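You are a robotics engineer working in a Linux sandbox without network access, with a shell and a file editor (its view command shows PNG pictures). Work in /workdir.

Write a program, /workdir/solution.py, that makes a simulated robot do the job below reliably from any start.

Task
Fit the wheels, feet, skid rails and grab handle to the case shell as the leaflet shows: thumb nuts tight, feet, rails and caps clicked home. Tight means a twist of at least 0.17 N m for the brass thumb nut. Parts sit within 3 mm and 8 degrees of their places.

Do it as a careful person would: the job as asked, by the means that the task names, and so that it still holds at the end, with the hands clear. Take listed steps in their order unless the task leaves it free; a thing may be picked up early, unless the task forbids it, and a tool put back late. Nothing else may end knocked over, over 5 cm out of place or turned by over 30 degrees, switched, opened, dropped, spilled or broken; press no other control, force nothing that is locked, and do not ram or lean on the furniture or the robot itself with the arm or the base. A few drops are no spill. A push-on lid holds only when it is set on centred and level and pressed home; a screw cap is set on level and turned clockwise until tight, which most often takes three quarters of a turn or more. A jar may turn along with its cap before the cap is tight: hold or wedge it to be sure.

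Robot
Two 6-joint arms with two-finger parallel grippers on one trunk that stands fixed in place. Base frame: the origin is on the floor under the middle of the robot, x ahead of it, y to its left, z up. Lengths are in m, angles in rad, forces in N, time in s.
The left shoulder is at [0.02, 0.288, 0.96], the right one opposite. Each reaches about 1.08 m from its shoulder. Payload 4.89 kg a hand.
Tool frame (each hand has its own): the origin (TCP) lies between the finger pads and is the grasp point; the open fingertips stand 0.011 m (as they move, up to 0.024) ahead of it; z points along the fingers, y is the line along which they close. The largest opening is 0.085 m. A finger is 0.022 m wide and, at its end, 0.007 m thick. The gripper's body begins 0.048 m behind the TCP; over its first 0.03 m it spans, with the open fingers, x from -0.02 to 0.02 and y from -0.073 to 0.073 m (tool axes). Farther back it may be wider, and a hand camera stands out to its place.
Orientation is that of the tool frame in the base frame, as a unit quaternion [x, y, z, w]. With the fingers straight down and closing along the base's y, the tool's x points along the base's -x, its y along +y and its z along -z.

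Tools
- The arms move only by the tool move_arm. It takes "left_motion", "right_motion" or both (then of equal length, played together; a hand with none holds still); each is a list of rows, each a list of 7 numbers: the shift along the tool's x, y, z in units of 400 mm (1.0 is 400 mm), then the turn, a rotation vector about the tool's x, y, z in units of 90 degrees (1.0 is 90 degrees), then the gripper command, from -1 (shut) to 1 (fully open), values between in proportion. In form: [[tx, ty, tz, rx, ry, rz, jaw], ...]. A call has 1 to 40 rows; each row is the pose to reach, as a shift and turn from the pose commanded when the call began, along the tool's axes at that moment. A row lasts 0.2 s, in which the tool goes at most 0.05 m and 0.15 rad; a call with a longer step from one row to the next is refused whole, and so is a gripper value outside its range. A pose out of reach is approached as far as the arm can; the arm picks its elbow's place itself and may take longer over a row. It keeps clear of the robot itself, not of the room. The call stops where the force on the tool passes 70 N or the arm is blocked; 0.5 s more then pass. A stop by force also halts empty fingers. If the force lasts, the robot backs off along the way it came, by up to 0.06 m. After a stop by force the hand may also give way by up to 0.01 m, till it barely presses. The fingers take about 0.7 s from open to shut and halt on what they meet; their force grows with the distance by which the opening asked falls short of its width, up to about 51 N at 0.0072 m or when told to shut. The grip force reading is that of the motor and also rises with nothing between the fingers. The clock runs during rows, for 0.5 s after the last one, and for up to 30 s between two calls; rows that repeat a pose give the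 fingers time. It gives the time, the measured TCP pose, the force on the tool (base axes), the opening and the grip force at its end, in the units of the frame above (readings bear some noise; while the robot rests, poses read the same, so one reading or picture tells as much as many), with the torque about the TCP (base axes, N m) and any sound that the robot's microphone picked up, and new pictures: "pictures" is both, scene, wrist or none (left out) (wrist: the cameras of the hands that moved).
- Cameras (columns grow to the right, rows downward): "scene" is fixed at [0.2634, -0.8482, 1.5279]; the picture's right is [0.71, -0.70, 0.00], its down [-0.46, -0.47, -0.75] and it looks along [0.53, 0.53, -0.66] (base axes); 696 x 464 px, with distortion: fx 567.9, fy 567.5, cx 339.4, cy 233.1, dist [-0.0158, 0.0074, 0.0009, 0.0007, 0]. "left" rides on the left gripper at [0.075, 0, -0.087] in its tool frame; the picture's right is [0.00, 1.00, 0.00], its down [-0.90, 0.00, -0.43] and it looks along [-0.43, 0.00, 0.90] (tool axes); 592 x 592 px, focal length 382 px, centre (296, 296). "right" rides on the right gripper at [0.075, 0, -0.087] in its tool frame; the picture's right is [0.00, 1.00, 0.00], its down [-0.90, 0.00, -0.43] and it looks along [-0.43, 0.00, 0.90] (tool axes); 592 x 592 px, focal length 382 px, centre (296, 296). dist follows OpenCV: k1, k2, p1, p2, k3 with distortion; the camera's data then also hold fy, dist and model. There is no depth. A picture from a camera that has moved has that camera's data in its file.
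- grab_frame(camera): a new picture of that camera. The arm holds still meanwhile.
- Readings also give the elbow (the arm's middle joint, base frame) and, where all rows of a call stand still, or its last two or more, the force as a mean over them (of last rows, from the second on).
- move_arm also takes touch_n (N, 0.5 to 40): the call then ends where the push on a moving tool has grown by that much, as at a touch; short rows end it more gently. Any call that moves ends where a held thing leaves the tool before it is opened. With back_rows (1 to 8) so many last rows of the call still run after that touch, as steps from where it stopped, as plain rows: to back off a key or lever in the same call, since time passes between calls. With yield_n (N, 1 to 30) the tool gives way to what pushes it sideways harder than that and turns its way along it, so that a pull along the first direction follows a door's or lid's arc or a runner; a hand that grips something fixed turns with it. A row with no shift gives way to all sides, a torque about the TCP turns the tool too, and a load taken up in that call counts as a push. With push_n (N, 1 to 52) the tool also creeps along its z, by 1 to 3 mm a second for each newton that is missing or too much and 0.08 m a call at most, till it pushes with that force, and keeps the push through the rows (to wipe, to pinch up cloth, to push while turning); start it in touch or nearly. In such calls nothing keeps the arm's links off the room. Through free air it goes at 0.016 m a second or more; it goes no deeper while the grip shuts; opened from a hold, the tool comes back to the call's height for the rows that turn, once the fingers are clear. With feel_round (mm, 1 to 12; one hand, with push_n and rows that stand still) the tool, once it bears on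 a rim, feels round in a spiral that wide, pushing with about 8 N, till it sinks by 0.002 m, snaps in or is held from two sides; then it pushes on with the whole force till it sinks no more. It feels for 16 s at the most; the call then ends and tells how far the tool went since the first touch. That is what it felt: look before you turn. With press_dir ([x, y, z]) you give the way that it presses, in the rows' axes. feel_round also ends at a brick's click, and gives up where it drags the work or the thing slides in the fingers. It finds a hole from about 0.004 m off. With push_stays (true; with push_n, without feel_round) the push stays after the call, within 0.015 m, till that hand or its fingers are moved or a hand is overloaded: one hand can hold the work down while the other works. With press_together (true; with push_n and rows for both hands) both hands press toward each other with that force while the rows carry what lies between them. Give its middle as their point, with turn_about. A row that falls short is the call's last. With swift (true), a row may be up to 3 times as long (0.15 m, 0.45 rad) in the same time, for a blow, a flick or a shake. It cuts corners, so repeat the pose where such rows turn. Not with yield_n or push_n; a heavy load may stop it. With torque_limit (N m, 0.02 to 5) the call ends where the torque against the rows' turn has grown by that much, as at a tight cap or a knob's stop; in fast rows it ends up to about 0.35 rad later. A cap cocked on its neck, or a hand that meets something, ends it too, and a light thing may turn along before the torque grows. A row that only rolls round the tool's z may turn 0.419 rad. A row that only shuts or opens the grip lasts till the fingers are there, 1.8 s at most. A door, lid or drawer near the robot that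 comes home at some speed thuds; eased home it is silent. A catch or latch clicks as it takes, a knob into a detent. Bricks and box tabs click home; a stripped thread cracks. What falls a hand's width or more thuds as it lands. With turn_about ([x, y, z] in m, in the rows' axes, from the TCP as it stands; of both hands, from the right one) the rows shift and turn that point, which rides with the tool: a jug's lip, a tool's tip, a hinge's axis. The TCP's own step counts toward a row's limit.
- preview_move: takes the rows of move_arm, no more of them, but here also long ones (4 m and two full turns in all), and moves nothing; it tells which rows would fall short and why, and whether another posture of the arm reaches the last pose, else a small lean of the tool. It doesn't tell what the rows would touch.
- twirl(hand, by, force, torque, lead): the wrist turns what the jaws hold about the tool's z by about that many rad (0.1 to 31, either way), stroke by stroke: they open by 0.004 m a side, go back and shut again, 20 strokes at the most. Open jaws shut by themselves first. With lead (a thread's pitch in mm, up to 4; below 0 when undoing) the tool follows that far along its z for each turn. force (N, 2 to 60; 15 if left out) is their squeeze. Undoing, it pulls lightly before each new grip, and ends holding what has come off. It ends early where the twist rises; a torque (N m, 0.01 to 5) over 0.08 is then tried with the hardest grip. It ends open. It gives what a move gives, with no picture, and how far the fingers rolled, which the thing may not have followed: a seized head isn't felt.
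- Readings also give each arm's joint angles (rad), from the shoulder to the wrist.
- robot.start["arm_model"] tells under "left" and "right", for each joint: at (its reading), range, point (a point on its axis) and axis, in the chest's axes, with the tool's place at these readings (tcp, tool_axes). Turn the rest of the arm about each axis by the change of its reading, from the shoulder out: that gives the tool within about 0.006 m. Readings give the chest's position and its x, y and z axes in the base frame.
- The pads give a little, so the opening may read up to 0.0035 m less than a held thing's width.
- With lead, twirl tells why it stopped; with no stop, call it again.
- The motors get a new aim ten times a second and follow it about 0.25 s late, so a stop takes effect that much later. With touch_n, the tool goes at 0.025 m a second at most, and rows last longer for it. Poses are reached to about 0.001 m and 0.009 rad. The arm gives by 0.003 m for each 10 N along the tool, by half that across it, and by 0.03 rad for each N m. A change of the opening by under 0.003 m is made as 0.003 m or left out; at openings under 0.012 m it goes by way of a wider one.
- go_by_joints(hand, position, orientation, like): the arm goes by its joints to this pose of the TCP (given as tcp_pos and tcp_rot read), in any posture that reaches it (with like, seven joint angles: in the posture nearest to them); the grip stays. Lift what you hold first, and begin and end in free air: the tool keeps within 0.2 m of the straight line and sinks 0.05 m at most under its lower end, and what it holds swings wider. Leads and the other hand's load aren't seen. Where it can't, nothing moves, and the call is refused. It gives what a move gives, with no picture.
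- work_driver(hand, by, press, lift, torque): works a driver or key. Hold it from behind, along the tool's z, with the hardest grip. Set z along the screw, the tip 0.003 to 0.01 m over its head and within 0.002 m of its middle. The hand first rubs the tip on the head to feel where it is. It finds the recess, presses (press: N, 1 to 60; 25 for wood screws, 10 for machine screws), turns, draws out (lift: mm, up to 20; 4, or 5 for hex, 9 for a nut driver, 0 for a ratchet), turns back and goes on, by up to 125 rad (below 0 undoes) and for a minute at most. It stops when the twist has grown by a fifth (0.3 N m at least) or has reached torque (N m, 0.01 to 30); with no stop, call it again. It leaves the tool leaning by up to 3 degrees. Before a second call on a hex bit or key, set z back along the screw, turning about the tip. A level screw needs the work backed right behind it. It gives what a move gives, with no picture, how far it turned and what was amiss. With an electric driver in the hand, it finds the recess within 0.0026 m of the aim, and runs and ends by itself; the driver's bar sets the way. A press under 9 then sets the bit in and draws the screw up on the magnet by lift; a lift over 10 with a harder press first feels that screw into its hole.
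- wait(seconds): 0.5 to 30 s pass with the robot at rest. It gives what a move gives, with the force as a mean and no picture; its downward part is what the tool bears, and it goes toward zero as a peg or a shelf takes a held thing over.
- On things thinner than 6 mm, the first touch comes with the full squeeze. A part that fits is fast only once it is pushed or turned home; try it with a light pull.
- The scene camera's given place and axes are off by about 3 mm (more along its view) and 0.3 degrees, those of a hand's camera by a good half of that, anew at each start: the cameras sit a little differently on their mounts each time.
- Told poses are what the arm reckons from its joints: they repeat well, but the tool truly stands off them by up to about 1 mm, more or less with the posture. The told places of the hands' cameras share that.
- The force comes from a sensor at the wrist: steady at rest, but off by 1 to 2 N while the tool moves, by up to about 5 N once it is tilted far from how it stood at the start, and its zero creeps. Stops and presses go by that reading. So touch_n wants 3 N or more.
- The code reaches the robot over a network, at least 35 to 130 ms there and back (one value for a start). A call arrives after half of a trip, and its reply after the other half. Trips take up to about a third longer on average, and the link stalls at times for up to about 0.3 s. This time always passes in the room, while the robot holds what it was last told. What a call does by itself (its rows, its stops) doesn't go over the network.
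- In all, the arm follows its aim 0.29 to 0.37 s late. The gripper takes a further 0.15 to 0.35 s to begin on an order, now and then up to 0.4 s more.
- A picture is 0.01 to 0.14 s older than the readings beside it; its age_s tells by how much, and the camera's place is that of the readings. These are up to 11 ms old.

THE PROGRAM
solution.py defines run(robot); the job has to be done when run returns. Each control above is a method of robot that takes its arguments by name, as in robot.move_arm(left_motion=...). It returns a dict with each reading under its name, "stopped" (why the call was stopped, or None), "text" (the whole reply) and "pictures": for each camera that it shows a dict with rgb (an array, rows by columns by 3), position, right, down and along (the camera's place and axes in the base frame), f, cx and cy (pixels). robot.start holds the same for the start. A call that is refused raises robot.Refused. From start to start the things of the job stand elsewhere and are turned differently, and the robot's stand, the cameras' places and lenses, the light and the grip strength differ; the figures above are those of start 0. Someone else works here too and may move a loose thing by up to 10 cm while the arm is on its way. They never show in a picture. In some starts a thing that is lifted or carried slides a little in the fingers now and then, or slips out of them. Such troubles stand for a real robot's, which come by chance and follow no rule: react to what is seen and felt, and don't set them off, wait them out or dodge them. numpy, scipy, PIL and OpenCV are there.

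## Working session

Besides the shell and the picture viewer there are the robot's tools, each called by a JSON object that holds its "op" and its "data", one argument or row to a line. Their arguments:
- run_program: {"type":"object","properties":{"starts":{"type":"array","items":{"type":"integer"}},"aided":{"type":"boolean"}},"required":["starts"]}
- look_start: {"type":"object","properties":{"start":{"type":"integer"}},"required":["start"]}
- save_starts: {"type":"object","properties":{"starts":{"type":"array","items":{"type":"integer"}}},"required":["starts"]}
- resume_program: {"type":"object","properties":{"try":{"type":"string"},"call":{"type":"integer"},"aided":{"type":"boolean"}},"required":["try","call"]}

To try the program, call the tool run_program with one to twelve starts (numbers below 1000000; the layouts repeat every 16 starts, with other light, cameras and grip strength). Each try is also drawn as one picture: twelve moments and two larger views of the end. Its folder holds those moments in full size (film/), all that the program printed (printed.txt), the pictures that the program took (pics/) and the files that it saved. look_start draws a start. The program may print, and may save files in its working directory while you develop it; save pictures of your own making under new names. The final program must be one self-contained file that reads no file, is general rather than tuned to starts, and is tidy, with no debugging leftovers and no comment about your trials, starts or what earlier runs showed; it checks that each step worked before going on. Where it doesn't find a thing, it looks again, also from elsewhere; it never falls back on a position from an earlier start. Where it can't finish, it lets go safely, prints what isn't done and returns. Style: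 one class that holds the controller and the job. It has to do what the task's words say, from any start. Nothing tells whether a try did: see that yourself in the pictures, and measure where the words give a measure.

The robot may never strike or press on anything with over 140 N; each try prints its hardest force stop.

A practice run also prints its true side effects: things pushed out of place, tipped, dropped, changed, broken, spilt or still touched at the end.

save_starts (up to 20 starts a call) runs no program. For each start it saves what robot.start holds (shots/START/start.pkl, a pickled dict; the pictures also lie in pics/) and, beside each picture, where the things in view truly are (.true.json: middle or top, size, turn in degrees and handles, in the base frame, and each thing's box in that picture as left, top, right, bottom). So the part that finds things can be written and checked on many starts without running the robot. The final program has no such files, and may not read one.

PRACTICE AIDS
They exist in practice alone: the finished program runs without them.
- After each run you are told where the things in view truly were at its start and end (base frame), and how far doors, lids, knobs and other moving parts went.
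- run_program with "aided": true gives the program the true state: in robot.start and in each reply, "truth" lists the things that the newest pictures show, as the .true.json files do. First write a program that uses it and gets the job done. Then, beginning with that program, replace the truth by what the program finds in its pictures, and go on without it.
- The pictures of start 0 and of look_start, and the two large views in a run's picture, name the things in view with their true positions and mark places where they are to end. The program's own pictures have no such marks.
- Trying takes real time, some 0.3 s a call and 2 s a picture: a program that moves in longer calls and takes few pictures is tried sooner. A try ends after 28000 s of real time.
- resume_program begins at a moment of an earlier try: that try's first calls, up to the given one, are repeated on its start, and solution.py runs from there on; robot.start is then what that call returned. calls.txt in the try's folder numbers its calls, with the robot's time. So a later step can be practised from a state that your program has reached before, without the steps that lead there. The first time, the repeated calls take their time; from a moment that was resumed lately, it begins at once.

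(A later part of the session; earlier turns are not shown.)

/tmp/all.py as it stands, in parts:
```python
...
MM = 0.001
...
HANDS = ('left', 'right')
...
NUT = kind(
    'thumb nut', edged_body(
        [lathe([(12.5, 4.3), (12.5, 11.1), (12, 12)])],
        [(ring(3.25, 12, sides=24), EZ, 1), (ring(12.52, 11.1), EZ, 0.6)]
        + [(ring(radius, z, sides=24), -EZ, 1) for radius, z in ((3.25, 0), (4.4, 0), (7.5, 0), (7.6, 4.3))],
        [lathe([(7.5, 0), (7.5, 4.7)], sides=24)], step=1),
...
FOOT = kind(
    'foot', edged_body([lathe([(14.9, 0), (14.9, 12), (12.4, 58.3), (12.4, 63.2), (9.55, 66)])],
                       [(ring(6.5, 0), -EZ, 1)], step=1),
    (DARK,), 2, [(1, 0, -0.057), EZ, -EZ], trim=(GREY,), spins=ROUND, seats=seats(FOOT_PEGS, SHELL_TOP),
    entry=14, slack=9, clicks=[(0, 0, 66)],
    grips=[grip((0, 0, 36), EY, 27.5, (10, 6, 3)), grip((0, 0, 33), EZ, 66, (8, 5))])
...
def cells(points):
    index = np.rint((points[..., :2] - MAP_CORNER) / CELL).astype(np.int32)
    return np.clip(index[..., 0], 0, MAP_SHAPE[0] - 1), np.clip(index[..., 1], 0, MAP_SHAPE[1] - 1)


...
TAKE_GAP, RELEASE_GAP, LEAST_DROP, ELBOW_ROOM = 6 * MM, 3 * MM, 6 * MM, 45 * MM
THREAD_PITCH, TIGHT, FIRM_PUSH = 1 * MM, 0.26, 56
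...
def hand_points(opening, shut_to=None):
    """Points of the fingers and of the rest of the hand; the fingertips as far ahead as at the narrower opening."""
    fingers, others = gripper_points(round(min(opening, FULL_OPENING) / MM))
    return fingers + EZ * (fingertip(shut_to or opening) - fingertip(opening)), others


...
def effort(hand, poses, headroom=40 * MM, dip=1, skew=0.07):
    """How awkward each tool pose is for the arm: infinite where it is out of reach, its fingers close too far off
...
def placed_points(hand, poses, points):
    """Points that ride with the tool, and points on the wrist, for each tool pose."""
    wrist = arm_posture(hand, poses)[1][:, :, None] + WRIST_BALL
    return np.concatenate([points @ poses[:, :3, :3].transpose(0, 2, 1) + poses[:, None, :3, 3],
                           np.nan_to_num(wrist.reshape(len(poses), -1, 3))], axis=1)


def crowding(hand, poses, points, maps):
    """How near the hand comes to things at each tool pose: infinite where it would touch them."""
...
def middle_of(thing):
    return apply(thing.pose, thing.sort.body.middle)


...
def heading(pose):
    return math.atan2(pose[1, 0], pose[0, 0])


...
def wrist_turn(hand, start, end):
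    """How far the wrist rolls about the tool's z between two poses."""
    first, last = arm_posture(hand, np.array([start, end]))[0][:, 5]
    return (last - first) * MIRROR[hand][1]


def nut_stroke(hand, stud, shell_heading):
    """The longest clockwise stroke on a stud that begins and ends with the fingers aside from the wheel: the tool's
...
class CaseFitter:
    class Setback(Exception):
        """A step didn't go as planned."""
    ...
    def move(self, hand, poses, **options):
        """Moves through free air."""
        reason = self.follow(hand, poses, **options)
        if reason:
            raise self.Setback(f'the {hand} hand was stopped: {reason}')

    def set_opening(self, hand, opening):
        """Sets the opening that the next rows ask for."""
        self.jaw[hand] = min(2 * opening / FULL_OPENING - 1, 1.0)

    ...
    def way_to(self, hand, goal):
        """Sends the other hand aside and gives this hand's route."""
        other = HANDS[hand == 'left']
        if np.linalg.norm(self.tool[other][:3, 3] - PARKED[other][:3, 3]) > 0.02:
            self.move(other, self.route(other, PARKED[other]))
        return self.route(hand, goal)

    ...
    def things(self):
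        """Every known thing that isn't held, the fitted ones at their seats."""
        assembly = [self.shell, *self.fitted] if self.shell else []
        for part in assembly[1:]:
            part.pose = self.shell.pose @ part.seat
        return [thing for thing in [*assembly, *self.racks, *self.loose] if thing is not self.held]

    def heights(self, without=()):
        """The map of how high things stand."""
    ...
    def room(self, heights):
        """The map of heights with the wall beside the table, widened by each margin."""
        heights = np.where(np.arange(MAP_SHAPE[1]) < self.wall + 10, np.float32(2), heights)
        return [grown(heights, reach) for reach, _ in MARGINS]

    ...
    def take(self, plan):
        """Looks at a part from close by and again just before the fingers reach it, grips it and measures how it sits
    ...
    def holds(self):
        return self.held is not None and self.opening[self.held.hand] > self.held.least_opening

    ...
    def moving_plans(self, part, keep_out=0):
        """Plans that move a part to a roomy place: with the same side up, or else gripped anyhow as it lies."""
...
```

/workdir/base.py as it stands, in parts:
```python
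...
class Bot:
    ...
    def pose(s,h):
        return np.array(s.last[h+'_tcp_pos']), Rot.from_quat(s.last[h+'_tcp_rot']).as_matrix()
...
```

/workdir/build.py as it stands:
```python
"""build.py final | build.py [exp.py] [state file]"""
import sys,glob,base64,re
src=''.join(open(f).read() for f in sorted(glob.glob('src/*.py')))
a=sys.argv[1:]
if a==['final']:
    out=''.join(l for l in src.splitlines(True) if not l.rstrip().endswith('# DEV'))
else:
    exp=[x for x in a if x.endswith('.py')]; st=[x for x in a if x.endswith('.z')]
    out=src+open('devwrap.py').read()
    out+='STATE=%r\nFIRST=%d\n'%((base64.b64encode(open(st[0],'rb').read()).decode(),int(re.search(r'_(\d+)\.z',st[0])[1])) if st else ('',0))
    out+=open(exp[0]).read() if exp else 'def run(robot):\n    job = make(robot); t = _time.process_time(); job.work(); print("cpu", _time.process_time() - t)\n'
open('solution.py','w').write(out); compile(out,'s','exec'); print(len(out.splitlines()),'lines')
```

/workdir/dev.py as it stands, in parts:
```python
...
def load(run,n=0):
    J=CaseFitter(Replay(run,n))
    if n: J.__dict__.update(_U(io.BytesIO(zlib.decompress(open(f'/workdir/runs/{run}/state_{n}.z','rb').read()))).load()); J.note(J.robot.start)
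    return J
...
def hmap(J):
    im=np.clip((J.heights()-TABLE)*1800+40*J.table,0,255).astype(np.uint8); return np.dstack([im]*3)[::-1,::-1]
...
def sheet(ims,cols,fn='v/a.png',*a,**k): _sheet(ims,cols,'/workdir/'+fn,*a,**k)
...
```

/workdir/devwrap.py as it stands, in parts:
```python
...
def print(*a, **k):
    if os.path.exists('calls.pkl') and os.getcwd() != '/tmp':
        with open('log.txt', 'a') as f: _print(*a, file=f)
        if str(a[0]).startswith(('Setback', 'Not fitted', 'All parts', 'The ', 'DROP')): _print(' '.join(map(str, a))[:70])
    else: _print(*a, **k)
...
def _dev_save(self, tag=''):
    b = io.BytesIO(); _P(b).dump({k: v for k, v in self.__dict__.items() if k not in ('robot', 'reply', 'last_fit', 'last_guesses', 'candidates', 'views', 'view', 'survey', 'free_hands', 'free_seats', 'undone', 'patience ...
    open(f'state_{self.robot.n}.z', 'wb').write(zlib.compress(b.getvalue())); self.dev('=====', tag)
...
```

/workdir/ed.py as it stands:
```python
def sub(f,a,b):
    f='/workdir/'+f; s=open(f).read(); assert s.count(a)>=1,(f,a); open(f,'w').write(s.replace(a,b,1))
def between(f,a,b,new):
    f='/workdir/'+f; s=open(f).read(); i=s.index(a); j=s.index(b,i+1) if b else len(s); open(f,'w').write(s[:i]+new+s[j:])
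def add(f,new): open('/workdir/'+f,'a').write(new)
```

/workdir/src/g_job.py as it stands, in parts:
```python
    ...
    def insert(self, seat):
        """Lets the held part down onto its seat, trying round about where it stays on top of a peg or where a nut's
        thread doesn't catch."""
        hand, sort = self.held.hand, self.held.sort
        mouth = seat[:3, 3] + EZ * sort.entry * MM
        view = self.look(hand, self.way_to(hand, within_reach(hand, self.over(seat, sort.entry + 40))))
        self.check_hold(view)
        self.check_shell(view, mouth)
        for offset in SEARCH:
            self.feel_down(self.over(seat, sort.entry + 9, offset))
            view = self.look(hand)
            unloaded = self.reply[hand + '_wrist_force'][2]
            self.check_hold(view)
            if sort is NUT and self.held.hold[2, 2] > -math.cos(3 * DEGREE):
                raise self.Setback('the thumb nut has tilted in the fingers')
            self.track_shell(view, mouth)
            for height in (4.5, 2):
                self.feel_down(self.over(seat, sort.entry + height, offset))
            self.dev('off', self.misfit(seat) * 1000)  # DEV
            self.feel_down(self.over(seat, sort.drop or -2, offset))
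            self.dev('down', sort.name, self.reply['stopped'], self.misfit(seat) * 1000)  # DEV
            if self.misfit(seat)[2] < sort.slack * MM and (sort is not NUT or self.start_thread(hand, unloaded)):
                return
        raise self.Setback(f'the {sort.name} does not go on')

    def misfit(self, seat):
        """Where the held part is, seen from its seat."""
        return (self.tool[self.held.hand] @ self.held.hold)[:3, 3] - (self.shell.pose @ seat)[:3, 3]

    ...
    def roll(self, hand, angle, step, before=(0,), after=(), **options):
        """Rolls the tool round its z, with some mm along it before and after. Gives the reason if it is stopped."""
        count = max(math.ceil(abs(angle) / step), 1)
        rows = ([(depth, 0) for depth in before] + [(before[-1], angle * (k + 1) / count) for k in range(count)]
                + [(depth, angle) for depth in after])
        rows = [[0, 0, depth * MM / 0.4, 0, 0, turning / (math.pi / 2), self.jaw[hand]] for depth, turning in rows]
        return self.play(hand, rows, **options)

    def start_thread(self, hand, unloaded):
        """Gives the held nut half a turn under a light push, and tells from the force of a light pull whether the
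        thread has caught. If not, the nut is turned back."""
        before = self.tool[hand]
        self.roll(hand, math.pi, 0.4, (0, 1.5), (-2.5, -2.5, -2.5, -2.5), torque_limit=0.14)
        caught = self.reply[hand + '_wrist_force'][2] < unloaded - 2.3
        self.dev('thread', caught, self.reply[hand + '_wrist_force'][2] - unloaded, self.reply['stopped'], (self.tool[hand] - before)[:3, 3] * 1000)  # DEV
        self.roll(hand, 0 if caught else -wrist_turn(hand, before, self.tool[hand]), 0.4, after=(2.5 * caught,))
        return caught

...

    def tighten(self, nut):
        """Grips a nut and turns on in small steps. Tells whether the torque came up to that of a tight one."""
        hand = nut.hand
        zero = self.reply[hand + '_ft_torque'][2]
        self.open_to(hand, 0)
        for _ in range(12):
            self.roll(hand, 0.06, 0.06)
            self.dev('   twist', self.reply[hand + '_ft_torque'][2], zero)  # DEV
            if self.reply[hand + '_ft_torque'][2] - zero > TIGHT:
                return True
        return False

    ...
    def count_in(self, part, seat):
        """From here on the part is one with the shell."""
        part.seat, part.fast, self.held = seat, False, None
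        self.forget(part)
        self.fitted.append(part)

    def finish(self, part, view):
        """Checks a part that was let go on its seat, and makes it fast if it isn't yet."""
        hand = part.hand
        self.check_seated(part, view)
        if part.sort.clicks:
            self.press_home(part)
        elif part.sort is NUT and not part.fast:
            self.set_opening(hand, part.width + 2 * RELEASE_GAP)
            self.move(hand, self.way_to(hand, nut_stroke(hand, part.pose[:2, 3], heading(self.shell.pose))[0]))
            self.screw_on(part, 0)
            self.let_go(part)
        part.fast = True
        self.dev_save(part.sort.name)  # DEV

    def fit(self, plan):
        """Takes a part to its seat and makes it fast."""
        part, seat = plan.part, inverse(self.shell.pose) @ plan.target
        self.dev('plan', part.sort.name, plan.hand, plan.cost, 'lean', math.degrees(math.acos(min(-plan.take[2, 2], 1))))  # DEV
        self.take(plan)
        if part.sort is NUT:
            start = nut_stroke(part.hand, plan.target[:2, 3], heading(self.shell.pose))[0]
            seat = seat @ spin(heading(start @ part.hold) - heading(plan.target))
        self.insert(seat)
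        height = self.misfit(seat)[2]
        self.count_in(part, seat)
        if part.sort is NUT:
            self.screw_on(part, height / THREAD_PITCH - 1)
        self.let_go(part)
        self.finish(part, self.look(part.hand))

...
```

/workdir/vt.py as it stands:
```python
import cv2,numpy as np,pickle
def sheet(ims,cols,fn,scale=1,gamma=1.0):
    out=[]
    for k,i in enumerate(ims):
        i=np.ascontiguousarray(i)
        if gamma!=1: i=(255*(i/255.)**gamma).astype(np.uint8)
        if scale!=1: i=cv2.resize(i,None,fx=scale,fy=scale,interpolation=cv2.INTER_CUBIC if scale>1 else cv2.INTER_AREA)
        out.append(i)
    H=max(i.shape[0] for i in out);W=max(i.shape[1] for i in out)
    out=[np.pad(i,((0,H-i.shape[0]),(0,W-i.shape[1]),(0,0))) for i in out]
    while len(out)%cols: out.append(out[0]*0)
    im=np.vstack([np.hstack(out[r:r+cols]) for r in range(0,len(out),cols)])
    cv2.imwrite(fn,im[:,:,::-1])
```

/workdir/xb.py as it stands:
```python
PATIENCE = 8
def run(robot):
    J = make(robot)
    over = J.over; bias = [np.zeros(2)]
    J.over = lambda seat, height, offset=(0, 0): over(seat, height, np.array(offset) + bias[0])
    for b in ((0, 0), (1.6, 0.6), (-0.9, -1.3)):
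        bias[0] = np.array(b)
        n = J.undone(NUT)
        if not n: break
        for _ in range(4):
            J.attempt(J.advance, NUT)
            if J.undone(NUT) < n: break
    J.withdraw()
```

View /workdir/v/a.png

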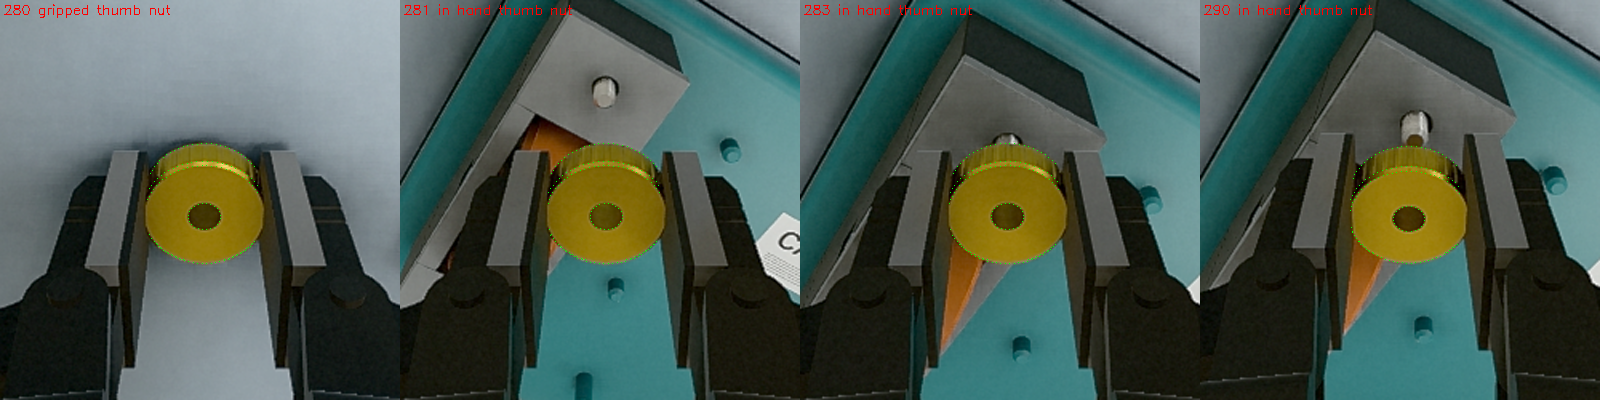

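```bash
cd /workdir && cat > e.py <<'EOF'
from ed import *
G='src/g_job.py'
between(G,'    def start_thread(','    def tighten(','''    def start_thread(self, unloaded):
        """Gives the held nut half a turn under a light push, and tells from the force of a light pull whether the
        thread has caught. If not, the nut is turned back."""
        hand, axis = self.held.hand, self.held.hold[:3, 3].tolist()
        before = self.tool[hand]
        self.roll(hand, math.pi, 0.14, (0, 1.5), 4 * (-2.5,), turn_about=axis, torque_limit=0.14)
        caught = self.reply[hand + '_wrist_force'][2] < unloaded - 2.3
        self.dev('thread', caught, self.reply[hand + '_wrist_force'][2] - unloaded, self.reply['stopped'], (self.tool[hand] @ self.held.hold - before @ self.held.hold)[:3, 3] * 1000)  # DEV
        if caught:
            self.roll(hand, 0, 0.14, (2.5,))
        else:
            self.roll(hand, -wrist_turn(hand, before, self.tool[hand]), 0.14, turn_about=axis)
        return caught

    def screw_on(self, nut, stud, free_turns):
        """Turns the nut between the fingers down its stud till it is tight, briskly for so many turns. The open fingers
        go back high enough to clear the wheel."""
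        hand, turns, snug = nut.hand, 0, False
        start, sweep = nut_stroke(hand, stud, heading(self.shell.pose))
        while turns < 10:
            self.set_opening(hand, nut.width + 2 * RELEASE_GAP)
            self.roll(hand, -wrist_turn(hand, start, self.tool[hand]), 0.4, (0, -7, -7), (-7,))
            self.move(hand, [start])
            if snug and self.tighten(nut):
                nut.fast = True
                return
            self.set_opening(hand, 0)
            step = 0.4 if turns + sweep / (2 * math.pi) < free_turns else 0.12
            snug = self.roll(hand, sweep - wrist_turn(hand, start, self.tool[hand]), step, (0, 0.5), torque_limit=0.14)
            turns += wrist_turn(hand, start, self.tool[hand]) / (2 * math.pi)
            self.dev('stroke', turns, free_turns, snug and snug[:60], self.reply[hand + '_wrist_force'], self.reply[hand + '_ft_torque'], self.opening[hand] * 1000)  # DEV
            if abs(self.opening[hand] - nut.width) > 3 * MM:
                raise self.Setback('the thumb nut is not in the fingers')
        raise self.Setback('the thumb nut does not get tight')

''')
sub(G,'self.start_thread(hand, unloaded)','self.start_thread(unloaded)')
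sub(G,'''            self.set_opening(hand, part.width + 2 * RELEASE_GAP)
            self.move(hand, self.way_to(hand, nut_stroke(hand, part.pose[:2, 3], heading(self.shell.pose))[0]))
            self.screw_on(part, 0)
''','''            stud = (self.shell.pose @ part.seat)[:2, 3]
            self.set_opening(hand, part.width + 2 * RELEASE_GAP)
            self.move(hand, self.way_to(hand, nut_stroke(hand, stud, heading(self.shell.pose))[0]))
            self.screw_on(part, stud, 0)
''')
sub(G,'''        height = self.misfit(seat)[2]
        self.count_in(part, seat)
        if part.sort is NUT:
            self.screw_on(part, height / THREAD_PITCH - 1)
''','''        height = self.misfit(seat)[2]
        self.count_in(part, seat)
        if part.sort is NUT:
            self.screw_on(part, (self.tool[part.hand] @ part.hold)[:2, 3], height / THREAD_PITCH - 1)
''')
sub('devwrap.py',"'insert', 'bring_on')","'insert', 'bring_on', 'over')")
EOF
python e.py && python build.py xb.py runs/040_start73/state_276.z
```

```text
2117 lines
```

{"op": "resume_program", "data": {
  "try": "040_start73",
  "call": 276
}}

```text
start 73: the program ran to its end; ended at 1713 s after 221 calls; force stops 0; side effects: none; picture: runs/047_start73/film.png
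truly, at the start (base frame, m): teal case shell middle [0.899, 0.003, 0.785], turned 90.0 degrees; black wheel housing middle [0.654, 0.118, 0.759], turned 9.0 degrees; orange case wheel middle [0.928, -0.239, 0.78], turned -171.0 degrees; grey axle keeper middle [0.939, 0.333, 0.759], turned -87.0 degrees; black wheel housing middle [0.714, 0.31, 0.759], turned 84.0 degrees; orange case wheel middle [0.942, -0.328, 0.78], turned -171.0 degrees; grey axle keeper middle [0.943, 0.243, 0.759], turned -87.0 degrees; black grab handle middle [0.793, -0.325, 0.757], turned 41.0 degrees; black case foot middle [0.625, -0.135, 0.754], turned 61.0 degrees; grey skid rail middle [0.736, 0.196, 0.748], turned 164.0 degrees; red handle cap middle [0.755, -0.508, 0.747], turned 137.0 degrees; black case foot middle [0.876, -0.446, 0.754], turned -152.0 degrees; grey skid rail middle [0.893, 0.493, 0.748], turned 147.0 degrees; red handle cap middle [1.028, -0.201, 0.747], turned 141.0 degrees; brass thumb nut middle [0.67, -0.035, 0.746], turned -84.0 degrees; brass thumb nut middle [0.737, -0.19, 0.746], turned -159.0 degrees
truly, at the end (base frame, m): teal case shell middle [0.774, -0.014, 0.785], turned 107.0 degrees; black wheel housing middle [0.787, -0.151, 0.799], turned -73.0 degrees; black wheel housing middle [0.708, 0.106, 0.799], turned 107.0 degrees; black grab handle middle [0.793, -0.325, 0.757], turned 41.0 degrees; grey skid rail middle [0.728, 0.319, 0.748], turned 90.0 degrees; red handle cap middle [0.755, -0.508, 0.747], turned 137.0 degrees; black case foot middle [0.876, -0.446, 0.754], turned -152.0 degrees; grey skid rail middle [0.893, 0.493, 0.748], turned 147.0 degrees; brass thumb nut middle [0.824, -0.576, 0.746], turned 168.0 degrees
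Setback: the thumb nut has tilted in the fingers
Setback: a part slipped from the right hand
```

```bash
cd /workdir && cp final_043.py solution.py; cut -c1-150 runs/047_start73/log.txt | grep -v "move_arm\|twist\|seen\|near\|grasp\| off "
```

```text
[276 0s] plan thumb nut right 0.0 lean 0.0
[280 1046s] gripped thumb nut e0.90 c0.99 [-0.05  0.34  0.41] [0.02 0.14 0.03] open 24.3
[281 1052s] in hand thumb nut e0.93 c0.98 [0.65 0.49 1.06] [-0.68  0.37  0.01] open 23.7
[281 1052s] shell shell e0.74 c0.97 [-0.23 -0.88  0.  ] [-0.  0.  0.] 
[283 1056s] in hand thumb nut e0.92 c0.99 [-0.21  0.15 -0.11] [ 0.04  0.01 -0.  ] open 23.7
[283 1056s] shell shell e0.87 c0.96 [0.18 0.28 0.  ] [-0.  0. -0.] 
[286 1059s] down thumb nut stopped in row 4 TOUCH [-0.29  0.06  6.57]
[287 1066s] thread True -6.3 None [ 0.72 -0.3   0.38]
[291 1075s] stroke 0.564 4.655 None [-5.2, -0.9, 2.1] [-0.01, -0.05, 0.03] 23.7
[294 1083s] stroke 1.128 4.655 None [-0.1, -0.6, 1.1] [0.1, 0.02, 0.02] 24.9
[297 1091s] stroke 1.692 4.655 None [-0.7, -0.4, 1.0] [0.06, -0.04, 0.03] 24.9
[300 1099s] stroke 2.255 4.655 None [-4.9, -1.7, 1.8] [0.04, 0.0, 0.04] 24.0
[303 1107s] stroke 2.818 4.655 None [-1.7, -2.1, 2.2] [0.0, 0.01, 0.02] 24.9
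[306 1115s] stroke 3.381 4.655 None [0.6, -0.2, 0.5] [0.03, 0.07, 0.01] 24.3
[309 1123s] stroke 3.945 4.655 None [-0.6, -0.4, 1.6] [0.19, 0.0, 0.01] 24.0
[312 1131s] stroke 4.509 4.655 None [-3.8, 0.3, 2.2] [-0.03, 0.14, 0.03] 24.9
[315 1143s] stroke 5.073 4.655 None [-0.1, -0.3, 2.0] [0.05, 0.01, -0.01] 24.3
[318 1154s] stroke 5.469 4.655 stopped in row 24 (right hand): the torque grew by the amoun [0.7, -0.3, 2.4] [0.01, 0.08, -0.14] 24.0
[329 1168s] shell shell e0.78 c0.99 [-0.19 -0.24  0.  ] [-0.   -0.   -0.05] 
[329 1168s] fitted thumb nut e0.80 c0.97 [ 0.65 -0.01  0.85] [-0.11 -0.22  0.01] 
[329 1168s] ===== thumb nut
[329 1168s] plan thumb nut right 0.0 lean 0.0
[333 1181s] gripped thumb nut e0.90 c0.99 [0.29 0.69 0.38] [-0.17 -0.13  0.04] open 24.3
[334 1186s] in hand thumb nut e0.91 c0.95 [0.44 0.31 0.67] [-0.17 -0.08 -0.01] open 24.3
[334 1186s] shell shell e0.80 c0.99 [0.98 0.18 0.  ] [-0.    0.   -0.01] 
[336 1190s] in hand thumb nut e0.91 c0.96 [ 0.41 -0.09  0.03] [ 0.06 -0.08 -0.02] open 24.3
[336 1190s] shell shell e0.74 c0.99 [ 0.05 -0.15  0.  ] [-0.   -0.    0.02] 
[339 1194s] down thumb nut stopped in row 3 TOUCH [1.3  1.17 8.39]
[340 1200s] thread False -0.7 None [-0.32 -0.07  1.79]
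[343 1208s] in hand thumb nut e0.84 c0.90 [-2.91 -3.22 -0.06] [-6.39  4.65  0.08] open 24.9
Setback: the thumb nut has tilted in the fingers
[345 1214s] in hand thumb nut e0.89 c1.00 [-0.16  0.07 -0.2 ] [-0.4   0.33 -0.  ] open 24.9
[347 1218s] set down thumb nut [ 0.7  -0.27  0.74] [0. 0. 1.] 1.544 1.628
[352 1233s] identify thumb nut [ 0.7  -0.27  0.75] => 0.87/0.89 [0. 0. 1.] | 0.73/0.65[-0.  0. -1.] 0.73/0.65[ 0. -0. -1.]
[352 1233s] identified thumb nut e0.87 c0.89 [0. 0. 0.] [0. 0. 0.] 
[366 1304s] shell fits [(np.float64(0.92), array([1.1, 0.1])), (np.float64(0.92), array([1.1, 0.1])), (np.float64(0.25), array([ -21.7, -130.4])), (np
[366 1304s] missing []
    shell        0.92 up  1.00 [774.1 -14.2 785.5] 106.6
    housing      0.87 up  1.00 [708.6 107.7 799.3] 106.6
    housing      0.92 up  1.00 [ 786.2 -152.   799.3] 106.6
    wheel        0.84 up -0.00 [ 786.2 -152.   813.5] -163.4
    wheel        0.77 up -0.00 [708.6 107.7 813.5] 16.6
    keeper       0.84 up  1.00 [708.6 107.7 821. ] -73.4
    keeper       0.87 up -1.00 [ 786.2 -152.   821. ] -73.4
    thumb nut    0.85 up  1.00 [ 736.2 -166.9  829.6] 47.8
    wheel rack   0.00 up  1.00 [ 933.2 -283.3  746. ] 98.4
    keeper rack  0.00 up  1.00 [940.9 287.7 748.5] 92.0
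    cap          0.87 up  1.00 [ 754.1 -508.4  747.5] -0.5
    cap          0.89 up  1.00 [1027.5 -200.6  747.5] 0.4
    foot         0.94 up -0.06 [ 625.  -134.9  754.1] -14.3
    foot         0.90 up -0.06 [ 875.6 -445.4  754.1] -152.4
    rail         0.86 up  1.00 [893.  494.7 747.9] 146.7
    handle       0.79 up  1.00 [ 792.4 -324.1  756.8] 41.2
    thumb nut    0.90 up  1.00 [ 823.9 -575.6  746. ] -15.6
    rail         0.80 up  1.00 [728.  319.7 747.9] 90.0
    thumb nut    0.88 up  1.00 [ 695.8 -575.9  746. ] -1.1
    thumb nut    0.92 up  1.00 [ 695.7 -272.6  746. ] -0.1
[366 1304s] ===== survey
[366 1304s] plan thumb nut right 0.001 lean 0.0
[371 1325s] gripped thumb nut e0.90 c0.99 [-0.09  0.72  0.39] [ 0.06 -0.03  0.2 ] open 24.3
Setback: a part slipped from the right hand
[385 1376s] shell fits [(np.float64(0.9), array([ 0.3, -0.1])), (np.float64(0.9), array([ 0.3, -0.1])), (np.float64(0.21), array([  84.9, -106.6])), (
[385 1376s] missing [('thumb nut', 1)]
[389 1397s] identify thumb nut [ 0.71 -0.28  0.75] => 0.85/0.86 [-0. -0.  1.] | 0.71/0.64[-0.  0. -1.] 0.71/0.64[-0.  0. -1.]
[389 1397s] identified thumb nut e0.85 c0.86 [0. 0. 0.] [0. 0. 0.] 
    shell        0.90 up  1.00 [774.4 -14.3 785.5] 106.7
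    housing      0.87 up  1.00 [708.8 107.5 799.3] 106.7
    housing      0.92 up  1.00 [ 786.6 -152.1  799.3] 106.7
    wheel        0.84 up -0.00 [ 786.6 -152.1  813.5] -163.3
    wheel        0.77 up -0.00 [708.8 107.5 813.5] 16.7
    keeper       0.84 up  1.00 [708.8 107.5 821. ] -73.3
    keeper       0.87 up -1.00 [ 786.6 -152.1  821. ] -73.3
    thumb nut    0.85 up  1.00 [ 736.6 -167.1  829.6] 47.9
    wheel rack   0.00 up  1.00 [ 932.8 -284.1  746. ] 98.7
    keeper rack  0.00 up  1.00 [940.9 287.7 748.5] 92.1
    cap          0.91 up  1.00 [ 754.  -508.4  747.5] -0.7
    cap          0.89 up  1.00 [1027.3 -200.6  747.5] 0.2
    foot         0.90 up -0.06 [ 624.9 -135.2  754.1] -14.3
    foot         0.94 up -0.06 [ 875.9 -445.3  754.1] -152.5
    rail         0.86 up  1.00 [893.4 495.2 747.9] 146.8
    handle       0.81 up  1.00 [ 792.7 -324.1  756.8] 41.2
    thumb nut    0.90 up  1.00 [ 824.  -575.7  746. ] -15.7
    rail         0.81 up  1.00 [727.4 319.8 747.9] 90.4
    thumb nut    0.91 up  1.00 [ 695.8 -576.1  746. ] -1.1
    thumb nut    0.85 up  1.00 [ 707.2 -275.2  746. ] 88.6
[389 1397s] ===== survey
[389 1397s] plan thumb nut right 0.0 lean 0.0
[394 1423s] gripped thumb nut e0.91 c0.99 [0.13 0.94 0.29] [ 0.22 -0.1   0.04] open 24.9
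[395 1427s] in hand thumb nut e0.92 c0.94 [0.49 0.33 0.34] [ 0.29 -0.14 -0.01] open 24.9
[395 1427s] shell shell e0.82 c0.99 [-0.1  -0.27  0.  ] [-0.   -0.   -0.06] 
[397 1432s] in hand thumb nut e0.90 c0.93 [-0.21  0.36  0.09] [ 0.16 -0.09 -0.  ] open 24.9
[397 1432s] shell shell e0.77 c0.98 [-0.18  0.36  0.  ] [-0.   -0.    0.01] 
[400 1435s] down thumb nut stopped in row 3 TOUCH [1.8  0.09 4.81]
[401 1442s] thread True -5.4 None [-0.27 -0.63 -0.58]
[405 1450s] stroke 0.563 3.129 None [1.2, 4.5, 1.7] [-0.14, 0.11, 0.03] 23.7
[408 1459s] stroke 1.125 3.129 None [-2.8, 2.7, 1.7] [-0.18, 0.02, 0.04] 24.9
[411 1467s] stroke 1.688 3.129 None [-3.2, 2.7, 2.9] [-0.04, 0.05, 0.02] 24.3
[414 1475s] stroke 2.251 3.129 None [1.7, 3.8, 1.7] [-0.17, 0.12, 0.03] 24.3
[417 1483s] stroke 2.814 3.129 None [0.5, 3.7, 2.9] [-0.03, 0.15, 0.04] 24.9
[420 1496s] stroke 3.376 3.129 None [-0.4, 3.4, 1.7] [-0.02, 0.05, 0.02] 24.0
[423 1508s] stroke 3.939 3.129 None [-2.8, 1.4, 2.3] [0.08, 0.03, 0.03] 24.9
[426 1520s] stroke 4.501 3.129 None [3.2, 2.0, 1.9] [0.06, 0.15, 0.04] 24.9
[429 1532s] stroke 5.063 3.129 None [-4.0, -0.4, 3.0] [0.03, 0.17, 0.02] 24.0
[432 1544s] stroke 5.497 3.129 stopped in row 27 (right hand): the torque grew by the amoun [-0.1, -0.3, 1.1] [0.12, 0.13, -0.07] 24.9
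[439 1554s] shell shell e0.87 c0.98 [0.91 0.3  0.  ] [-0.   -0.    0.16] 
[439 1554s] fitted thumb nut e0.82 c0.98 [-0.45  0.02  1.08] [ 0.02 -0.42 -0.05] 
[439 1554s] ===== thumb nut
[439 1554s] plan thumb nut right 0.1 lean 0.0
[443 1567s] gripped thumb nut e0.93 c0.99 [ 0.33 -0.08  0.35] [-0.1   0.17  0.19] open 24.0
[446 1583s] in hand thumb nut e0.87 c0.92 [-1.    1.4   0.37] [ 0.21  0.19 -0.  ] open 23.7
[446 1583s] shell shell e0.88 c0.99 [0.1  0.24 0.  ] [0.   0.   0.14] 
[448 1587s] in hand thumb nut e0.88 c0.91 [ 0.12  0.11 -0.13] [ 0.1   0.03 -0.01] open 23.7
[448 1587s] shell shell e0.87 c0.94 [-0.15  0.17  0.  ] [0.   0.   0.04] 
[451 1590s] down thumb nut stopped in row 3 TOUCH [-0.62 -1.61  6.67]
[452 1597s] thread True -4.8 None [ 0.16 -0.78 -0.57]
[456 1606s] stroke 0.584 5.092 None [-2.1, 4.5, 2.2] [-0.04, 0.18, 0.05] 23.7
[459 1615s] stroke 1.169 5.092 None [-3.8, -0.4, 2.3] [0.04, 0.08, 0.03] 24.0
[462 1624s] stroke 1.753 5.092 None [-3.4, 3.8, 1.5] [0.05, 0.11, 0.04] 24.3
[465 1632s] stroke 2.338 5.092 None [-2.9, 3.4, 1.4] [-0.01, 0.18, 0.04] 24.9
[468 1641s] stroke 2.923 5.092 None [-1.2, 3.2, 1.5] [-0.1, 0.16, 0.05] 24.9
[471 1649s] stroke 3.508 5.092 None [-2.0, 2.5, 1.6] [-0.08, 0.04, 0.04] 24.9
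[474 1657s] stroke 4.091 5.092 None [-5.7, 1.8, 2.1] [0.07, 0.07, 0.04] 24.0
[477 1666s] stroke 4.677 5.092 None [-1.2, 1.8, 2.0] [-0.01, 0.17, 0.04] 24.0
[480 1678s] stroke 5.26 5.092 None [-1.9, 2.2, 3.7] [-0.09, 0.14, 0.03] 24.3
[483 1687s] stroke 5.489 5.092 stopped in row 15 (right hand): the torque grew by the amoun [-0.2, 0.2, 1.5] [-0.01, 0.02, -0.13] 24.9
[492 1699s] shell shell e0.92 c0.95 [-1.26 -0.49  0.  ] [0.   0.   0.04] 
[492 1699s] fitted thumb nut e0.88 c0.97 [ 0.17 -0.12  1.13] [ 0.15 -0.28 -0.04] 
[492 1699s] ===== thumb nut
```

```bash
cd /workdir && grep -h "fitted thumb nut" runs/034_*/log.txt | sed 's/.*c[01]\.[0-9]* \[//; s/\].*//' | python -c "
import sys,numpy as np
A=np.array([[float(x) for x in l.split()] for l in sys.stdin if len(l.split())==3]); print(len(A),np.percentile(A[:,2],[0,5,25,50,75,95,100]))"; grep twist runs/047_start73/log.txt | cut -c1-60 | tr '\n' ';'; grep -n "foot" runs/034_start77/log.txt | grep -v "^[0-9]*:    " | cut -c1-170 | head -30; cat runs/043_start93/printed.txt | head -5
```

```text
96 [-2.54   -0.27    0.14    0.555   0.9825  3.095   7.11  ]
[322 1160s]    twist 0.13 0.01;[323 1161s]    twist 0.16 0.01;[324 1162s]    twist 0.26 0.01;[325 1163s]    twist 0.27 0.01;[326 1164s]    twist 0.43 0.01;[436 1550s]    twist 0.28 0.01;[487 1693s]    twist 0.22 0.02;[488 1694s]    twist 0.24 0.02;[489 1695s]    twist 0.33 0.02;52:[39 148s] berth [ 0.77 -0.01] -92.639 7.86 ['foot', 'thumb nut']
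53:[39 148s] shift foot right 0.014 from [ 1.    0.   -0.06] to [ 1.    0.   -0.06] tilt 3.262
54:[40 152s] seen foot e0.88 c0.94 [-0.08 -0.11 -0.  ] [ 0. -0.  0.] 
55:[41 154s] near foot e0.64 c0.83 [ 0.1  -0.17  0.  ] [ 0.   -0.   -0.11] 
57:[43 158s] gripped foot e0.64 c0.89 [ 0.1  -0.02  0.55] [ 0.26 -0.41 -0.23] open 28.5
58:[44 162s] in hand foot e0.67 c1.00 [0.02 0.15 0.09] [0.   0.42 0.11] open 28.5
59:[46 166s] set down foot [ 0.76 -0.34  0.76] [ 1.    0.   -0.06] -1.5 0.455
60:[51 181s] identify foot [ 0.79 -0.34  0.75] => 0.84/0.85 [ 1.    0.   -0.06] | 0.59/0.40[ 0.8 -0.1  0.6] 0.54/0.35[-0.8  0.  -0.5]
61:[51 181s] identified foot e0.84 c0.85 [0. 0. 0.] [0. 0. 0.] 
272:[371 1053s] shift foot right 0.02 from [ 1.    0.   -0.06] to [ 1.    0.   -0.06] tilt 3.262
273:[373 1067s] seen foot e0.92 c0.99 [ 0.03  0.41 -0.  ] [-0.    0.    0.04] 
274:[374 1070s] near foot e0.71 c0.94 [ 0.42 -0.13  0.  ] [-0.   -0.   -0.08] 
276:[376 1074s] gripped foot e0.64 c0.94 [0.3  0.38 0.24] [ 0.   -0.38 -0.42] open 28.5
277:[377 1078s] in hand foot e0.67 c0.99 [-0.   -0.39  0.05] [0.35 0.33 0.15] open 28.5
278:[379 1082s] set down foot [ 0.7  -0.22  0.76] [ 1.    0.   -0.06] -1.5 0.358
279:[384 1097s] identify foot [ 0.73 -0.24  0.75] => 0.81/0.83 [ 1.    0.   -0.06] | 0.56/0.39[-0.9 -0.1  0.5] 0.57/0.38[0.9 0.1 0.4]
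280:[384 1097s] identified foot e0.81 c0.83 [0. 0. 0.] [0. 0. 0.] 
281:[384 1097s] plan foot right 3.218 lean 43.262
282:[385 1115s] seen foot e0.91 c0.88 [-0.13 -0.18 -0.  ] [-0.    0.    0.08] 
283:[386 1119s] near foot e0.61 c0.81 [-0.5  0.   0. ] [0.   0.   0.09] 
285:[388 1123s] gripped foot e0.34 c0.59 [ 7.92 -9.06  1.57] [-0.83 -0.91  0.58] open 27.7
286:[390 1132s] in hand foot e0.82 c0.98 [ 0.01 -0.51  0.09] [-0.18 -0.02 -0.01] open 27.7
288:[394 1144s] in hand foot e0.77 c0.97 [-0.11 -0.09  0.11] [-0.01 -0.   -0.01] open 27.7
290:[397 1148s] down foot stopped in row 6 TOUCH [0.27 0.32 1.75]
292:[402 1160s] fitted foot e0.74 c0.96 [-0.14  0.4   1.25] [ 0.15  0.06 -0.02] 
301:[411 1172s] pressed foot True 0.011
302:[411 1172s] ===== foot
303:[411 1172s] shift foot right 3.897 from [ 0.86  0.5  -0.06] to [ 1.    0.   -0.06] tilt 39.867
304:[414 1185s] seen foot e0.83 c1.00 [-0.06 -1.38  0.  ] [ 0.   -0.    0.12] 
305:[415 1189s] near foot e0.84 c0.99 [ 0.03 -0.2   0.  ] [-0.   -0.    0.03] 
Setback: the housing has moved
Setback: the thumb nut is not in the fingers
Setback: the thumb nut is not at its seat
Setback: a part slipped from the right hand
Setback: no way to bring the foot to its seat
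```

```bash
cd /workdir && sed -n 303,330p runs/034_start77/log.txt | cut -c1-170; cat > q.py <<'EOF'
from dev import *
from pinch import squeeze
J=load('034_start77',411); J.shyness=0; J.used_spots=[]
foot=[p for p in J.loose if p.sort is FOOT][0]
print(middle_of(foot), foot.pose[:3,2])
for p in J.things(): 
    if np.linalg.norm((middle_of(p)-middle_of(foot))[:2])<0.25: print(p.sort.name,middle_of(p))
im=hmap(J); sheet([im],1)
t=time.time()
for p in J.moving_plans(foot):
    if np.isfinite(p.cost): print(p.hand,p.cost,p.pinch.width,p.pinch.least,p.take[:3,1],p.take[:3,2],time.time()-t); break
EOF
python q.py
```

```text
[411 1172s] shift foot right 3.897 from [ 0.86  0.5  -0.06] to [ 1.    0.   -0.06] tilt 39.867
[414 1185s] seen foot e0.83 c1.00 [-0.06 -1.38  0.  ] [ 0.   -0.    0.12] 
[415 1189s] near foot e0.84 c0.99 [ 0.03 -0.2   0.  ] [-0.   -0.    0.03] 
[416 1191s] down to grasp None 0.126
[417 1193s] gripped foot e0.72 c0.92 [ 1.29 -0.14  0.49] [-0.27 -0.01  0.78] open 26.5
[419 1202s] in hand foot e0.91 c0.99 [ 0.74 -0.46  0.03] [-0.19 -0.07 -0.08] open 26.5
[421 1206s] set down foot [ 0.85 -0.26  0.76] [ 1.    0.   -0.06] -1.5 0.483
[426 1221s] identify foot [ 0.82 -0.29  0.75] => 0.85/0.86 [ 1.    0.   -0.06] | 0.63/0.44[ 0.9 -0.  -0.4] 0.62/0.43[-0.9  0.1  0.4]
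[426 1221s] identified foot e0.85 c0.86 [0. 0. 0.] [0. 0. 0.] 
[426 1221s] plan foot right 3.205 lean 38.262
[427 1239s] seen foot e0.76 c0.85 [ 0.07 -0.05  0.  ] [ 0.  -0.   0.2] 
[428 1243s] near foot e0.68 c0.84 [-0.14  0.02  0.  ] [ 0.   -0.   -0.17] 
[429 1245s] down to grasp None 0.624
[430 1247s] gripped foot e0.43 c0.60 [-0.56 -0.45  0.5 ] [-0.01  0.03 -0.25] open 28.1
[432 1256s] in hand foot e0.91 c0.98 [-0.31 -0.51  0.21] [-0.22  0.01 -0.01] open 28.1
[432 1256s] shell shell e0.79 c1.00 [0.   0.37 0.  ] [0.   0.   0.05] 
[434 1261s] in hand foot e0.90 c0.87 [ 0.33 -0.27  0.21] [-0.1  -0.    0.01] open 28.1
[434 1261s] shell shell e0.68 c0.99 [-0.45 -0.15  0.  ] [-0.    0.   -0.14] 
[436 1263s] off [-0.35 -0.48 16.03]
[437 1265s] down foot stopped in row 5 TOUCH [ 0.37 -0.52 11.41]
[439 1268s] in hand foot e0.88 c0.84 [-0.33  0.05 -0.12] [-0.03 -0.02 -0.01] open 28.1
[439 1268s] shell shell e0.64 c0.99 [-0.33  0.16  0.  ] [-0.   -0.   -0.07] 
[441 1270s] off [ 0.01 -0.36 16.03]
[442 1271s] down foot stopped in row 4 TOUCH [ 0.75 -0.73 11.72]
[444 1274s] in hand foot e0.91 c0.84 [ 0.33 -0.    0.08] [-0.1  -0.06  0.01] open 28.1
[444 1274s] shell shell e0.58 c0.98 [-0.03 -0.14  0.  ] [-0.   -0.    0.03] 
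[446 1276s] off [-1.07  0.43 16.55]
[447 1278s] down foot stopped in row 5 TOUCH [-0.97  0.13 11.65]
[ 1.08 -0.13  0.75] [ 0.13  0.99 -0.06]
thumb nut [ 0.84 -0.15  0.83]
wheel rack [ 0.99 -0.36  0.75]
foot [ 1.08 -0.13  0.75]
right 3.8969471806248976 0.02996661195923278 0.003 [ 0.86 -0.13  0.5 ] [ 0.51  0.39 -0.77] 2.303126811981201
```

View /workdir/v/a.png

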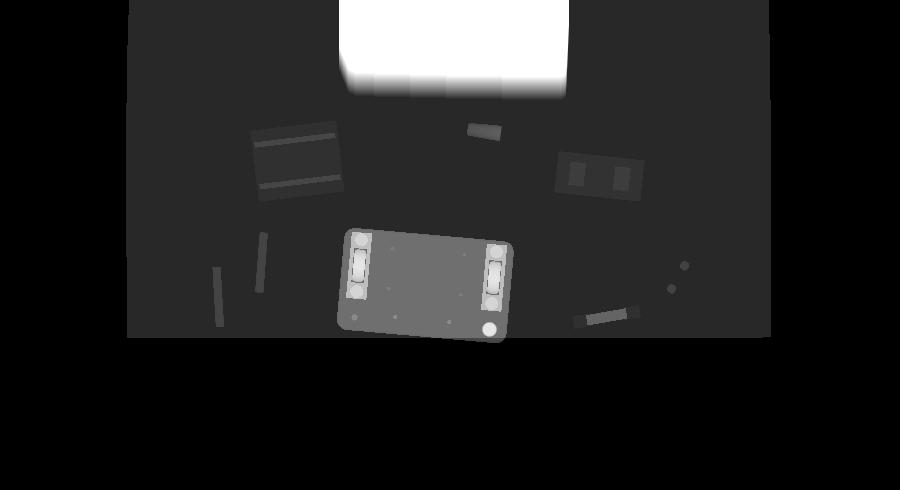

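```bash
cd /workdir && cat > q.py <<'EOF'
from dev import *
J=load('034_start77',411); J.shyness=0; J.used_spots=[]
foot=[p for p in J.loose if p.sort is FOOT][0]
maps=J.room(J.heights())
for pinch in FOOT.grips:
  for hand in HANDS:
    T=((foot.pose@np.array(FOOT.spins))[None]@pinch.holds[:,None]).reshape(-1,4,4)
    e=effort(hand,T,skew=0.5); ok=np.isfinite(e)
    if not ok.any(): print(hand,pinch.width,'none'); continue
    T=T[ok]; pts=hand_points(pinch.width+2*TAKE_GAP,pinch.width)
    c=crowding(hand,T,pts,maps); lean=np.degrees(np.arccos(-T[:,2,2]))
    print(hand,pinch.width,len(T),np.isfinite(c).sum(),'lean',lean.min(),'skew',np.abs(T[:,2,1]).min())
    k=np.argsort(lean)[:len(T):max(len(T)//6,1)]
    for i in k:
        w=placed_points(hand,T[i:i+1],np.vstack(pts))[0]; nf=len(pts[0]); no=nf+len(pts[1])
        gap=w[:,2]-maps[0][cells(w)]
        print('   ',round(lean[i]),T[i,:3,0].round(1),'fingers',gap[:nf].min().round(4),'body',gap[nf:no].min().round(4),'wrist',gap[no:].min().round(4),c[i])
EOF
python q.py
```

```text
left 0.0275 none
right 0.0275 none
left 0.066 none
right 0.066 none
```

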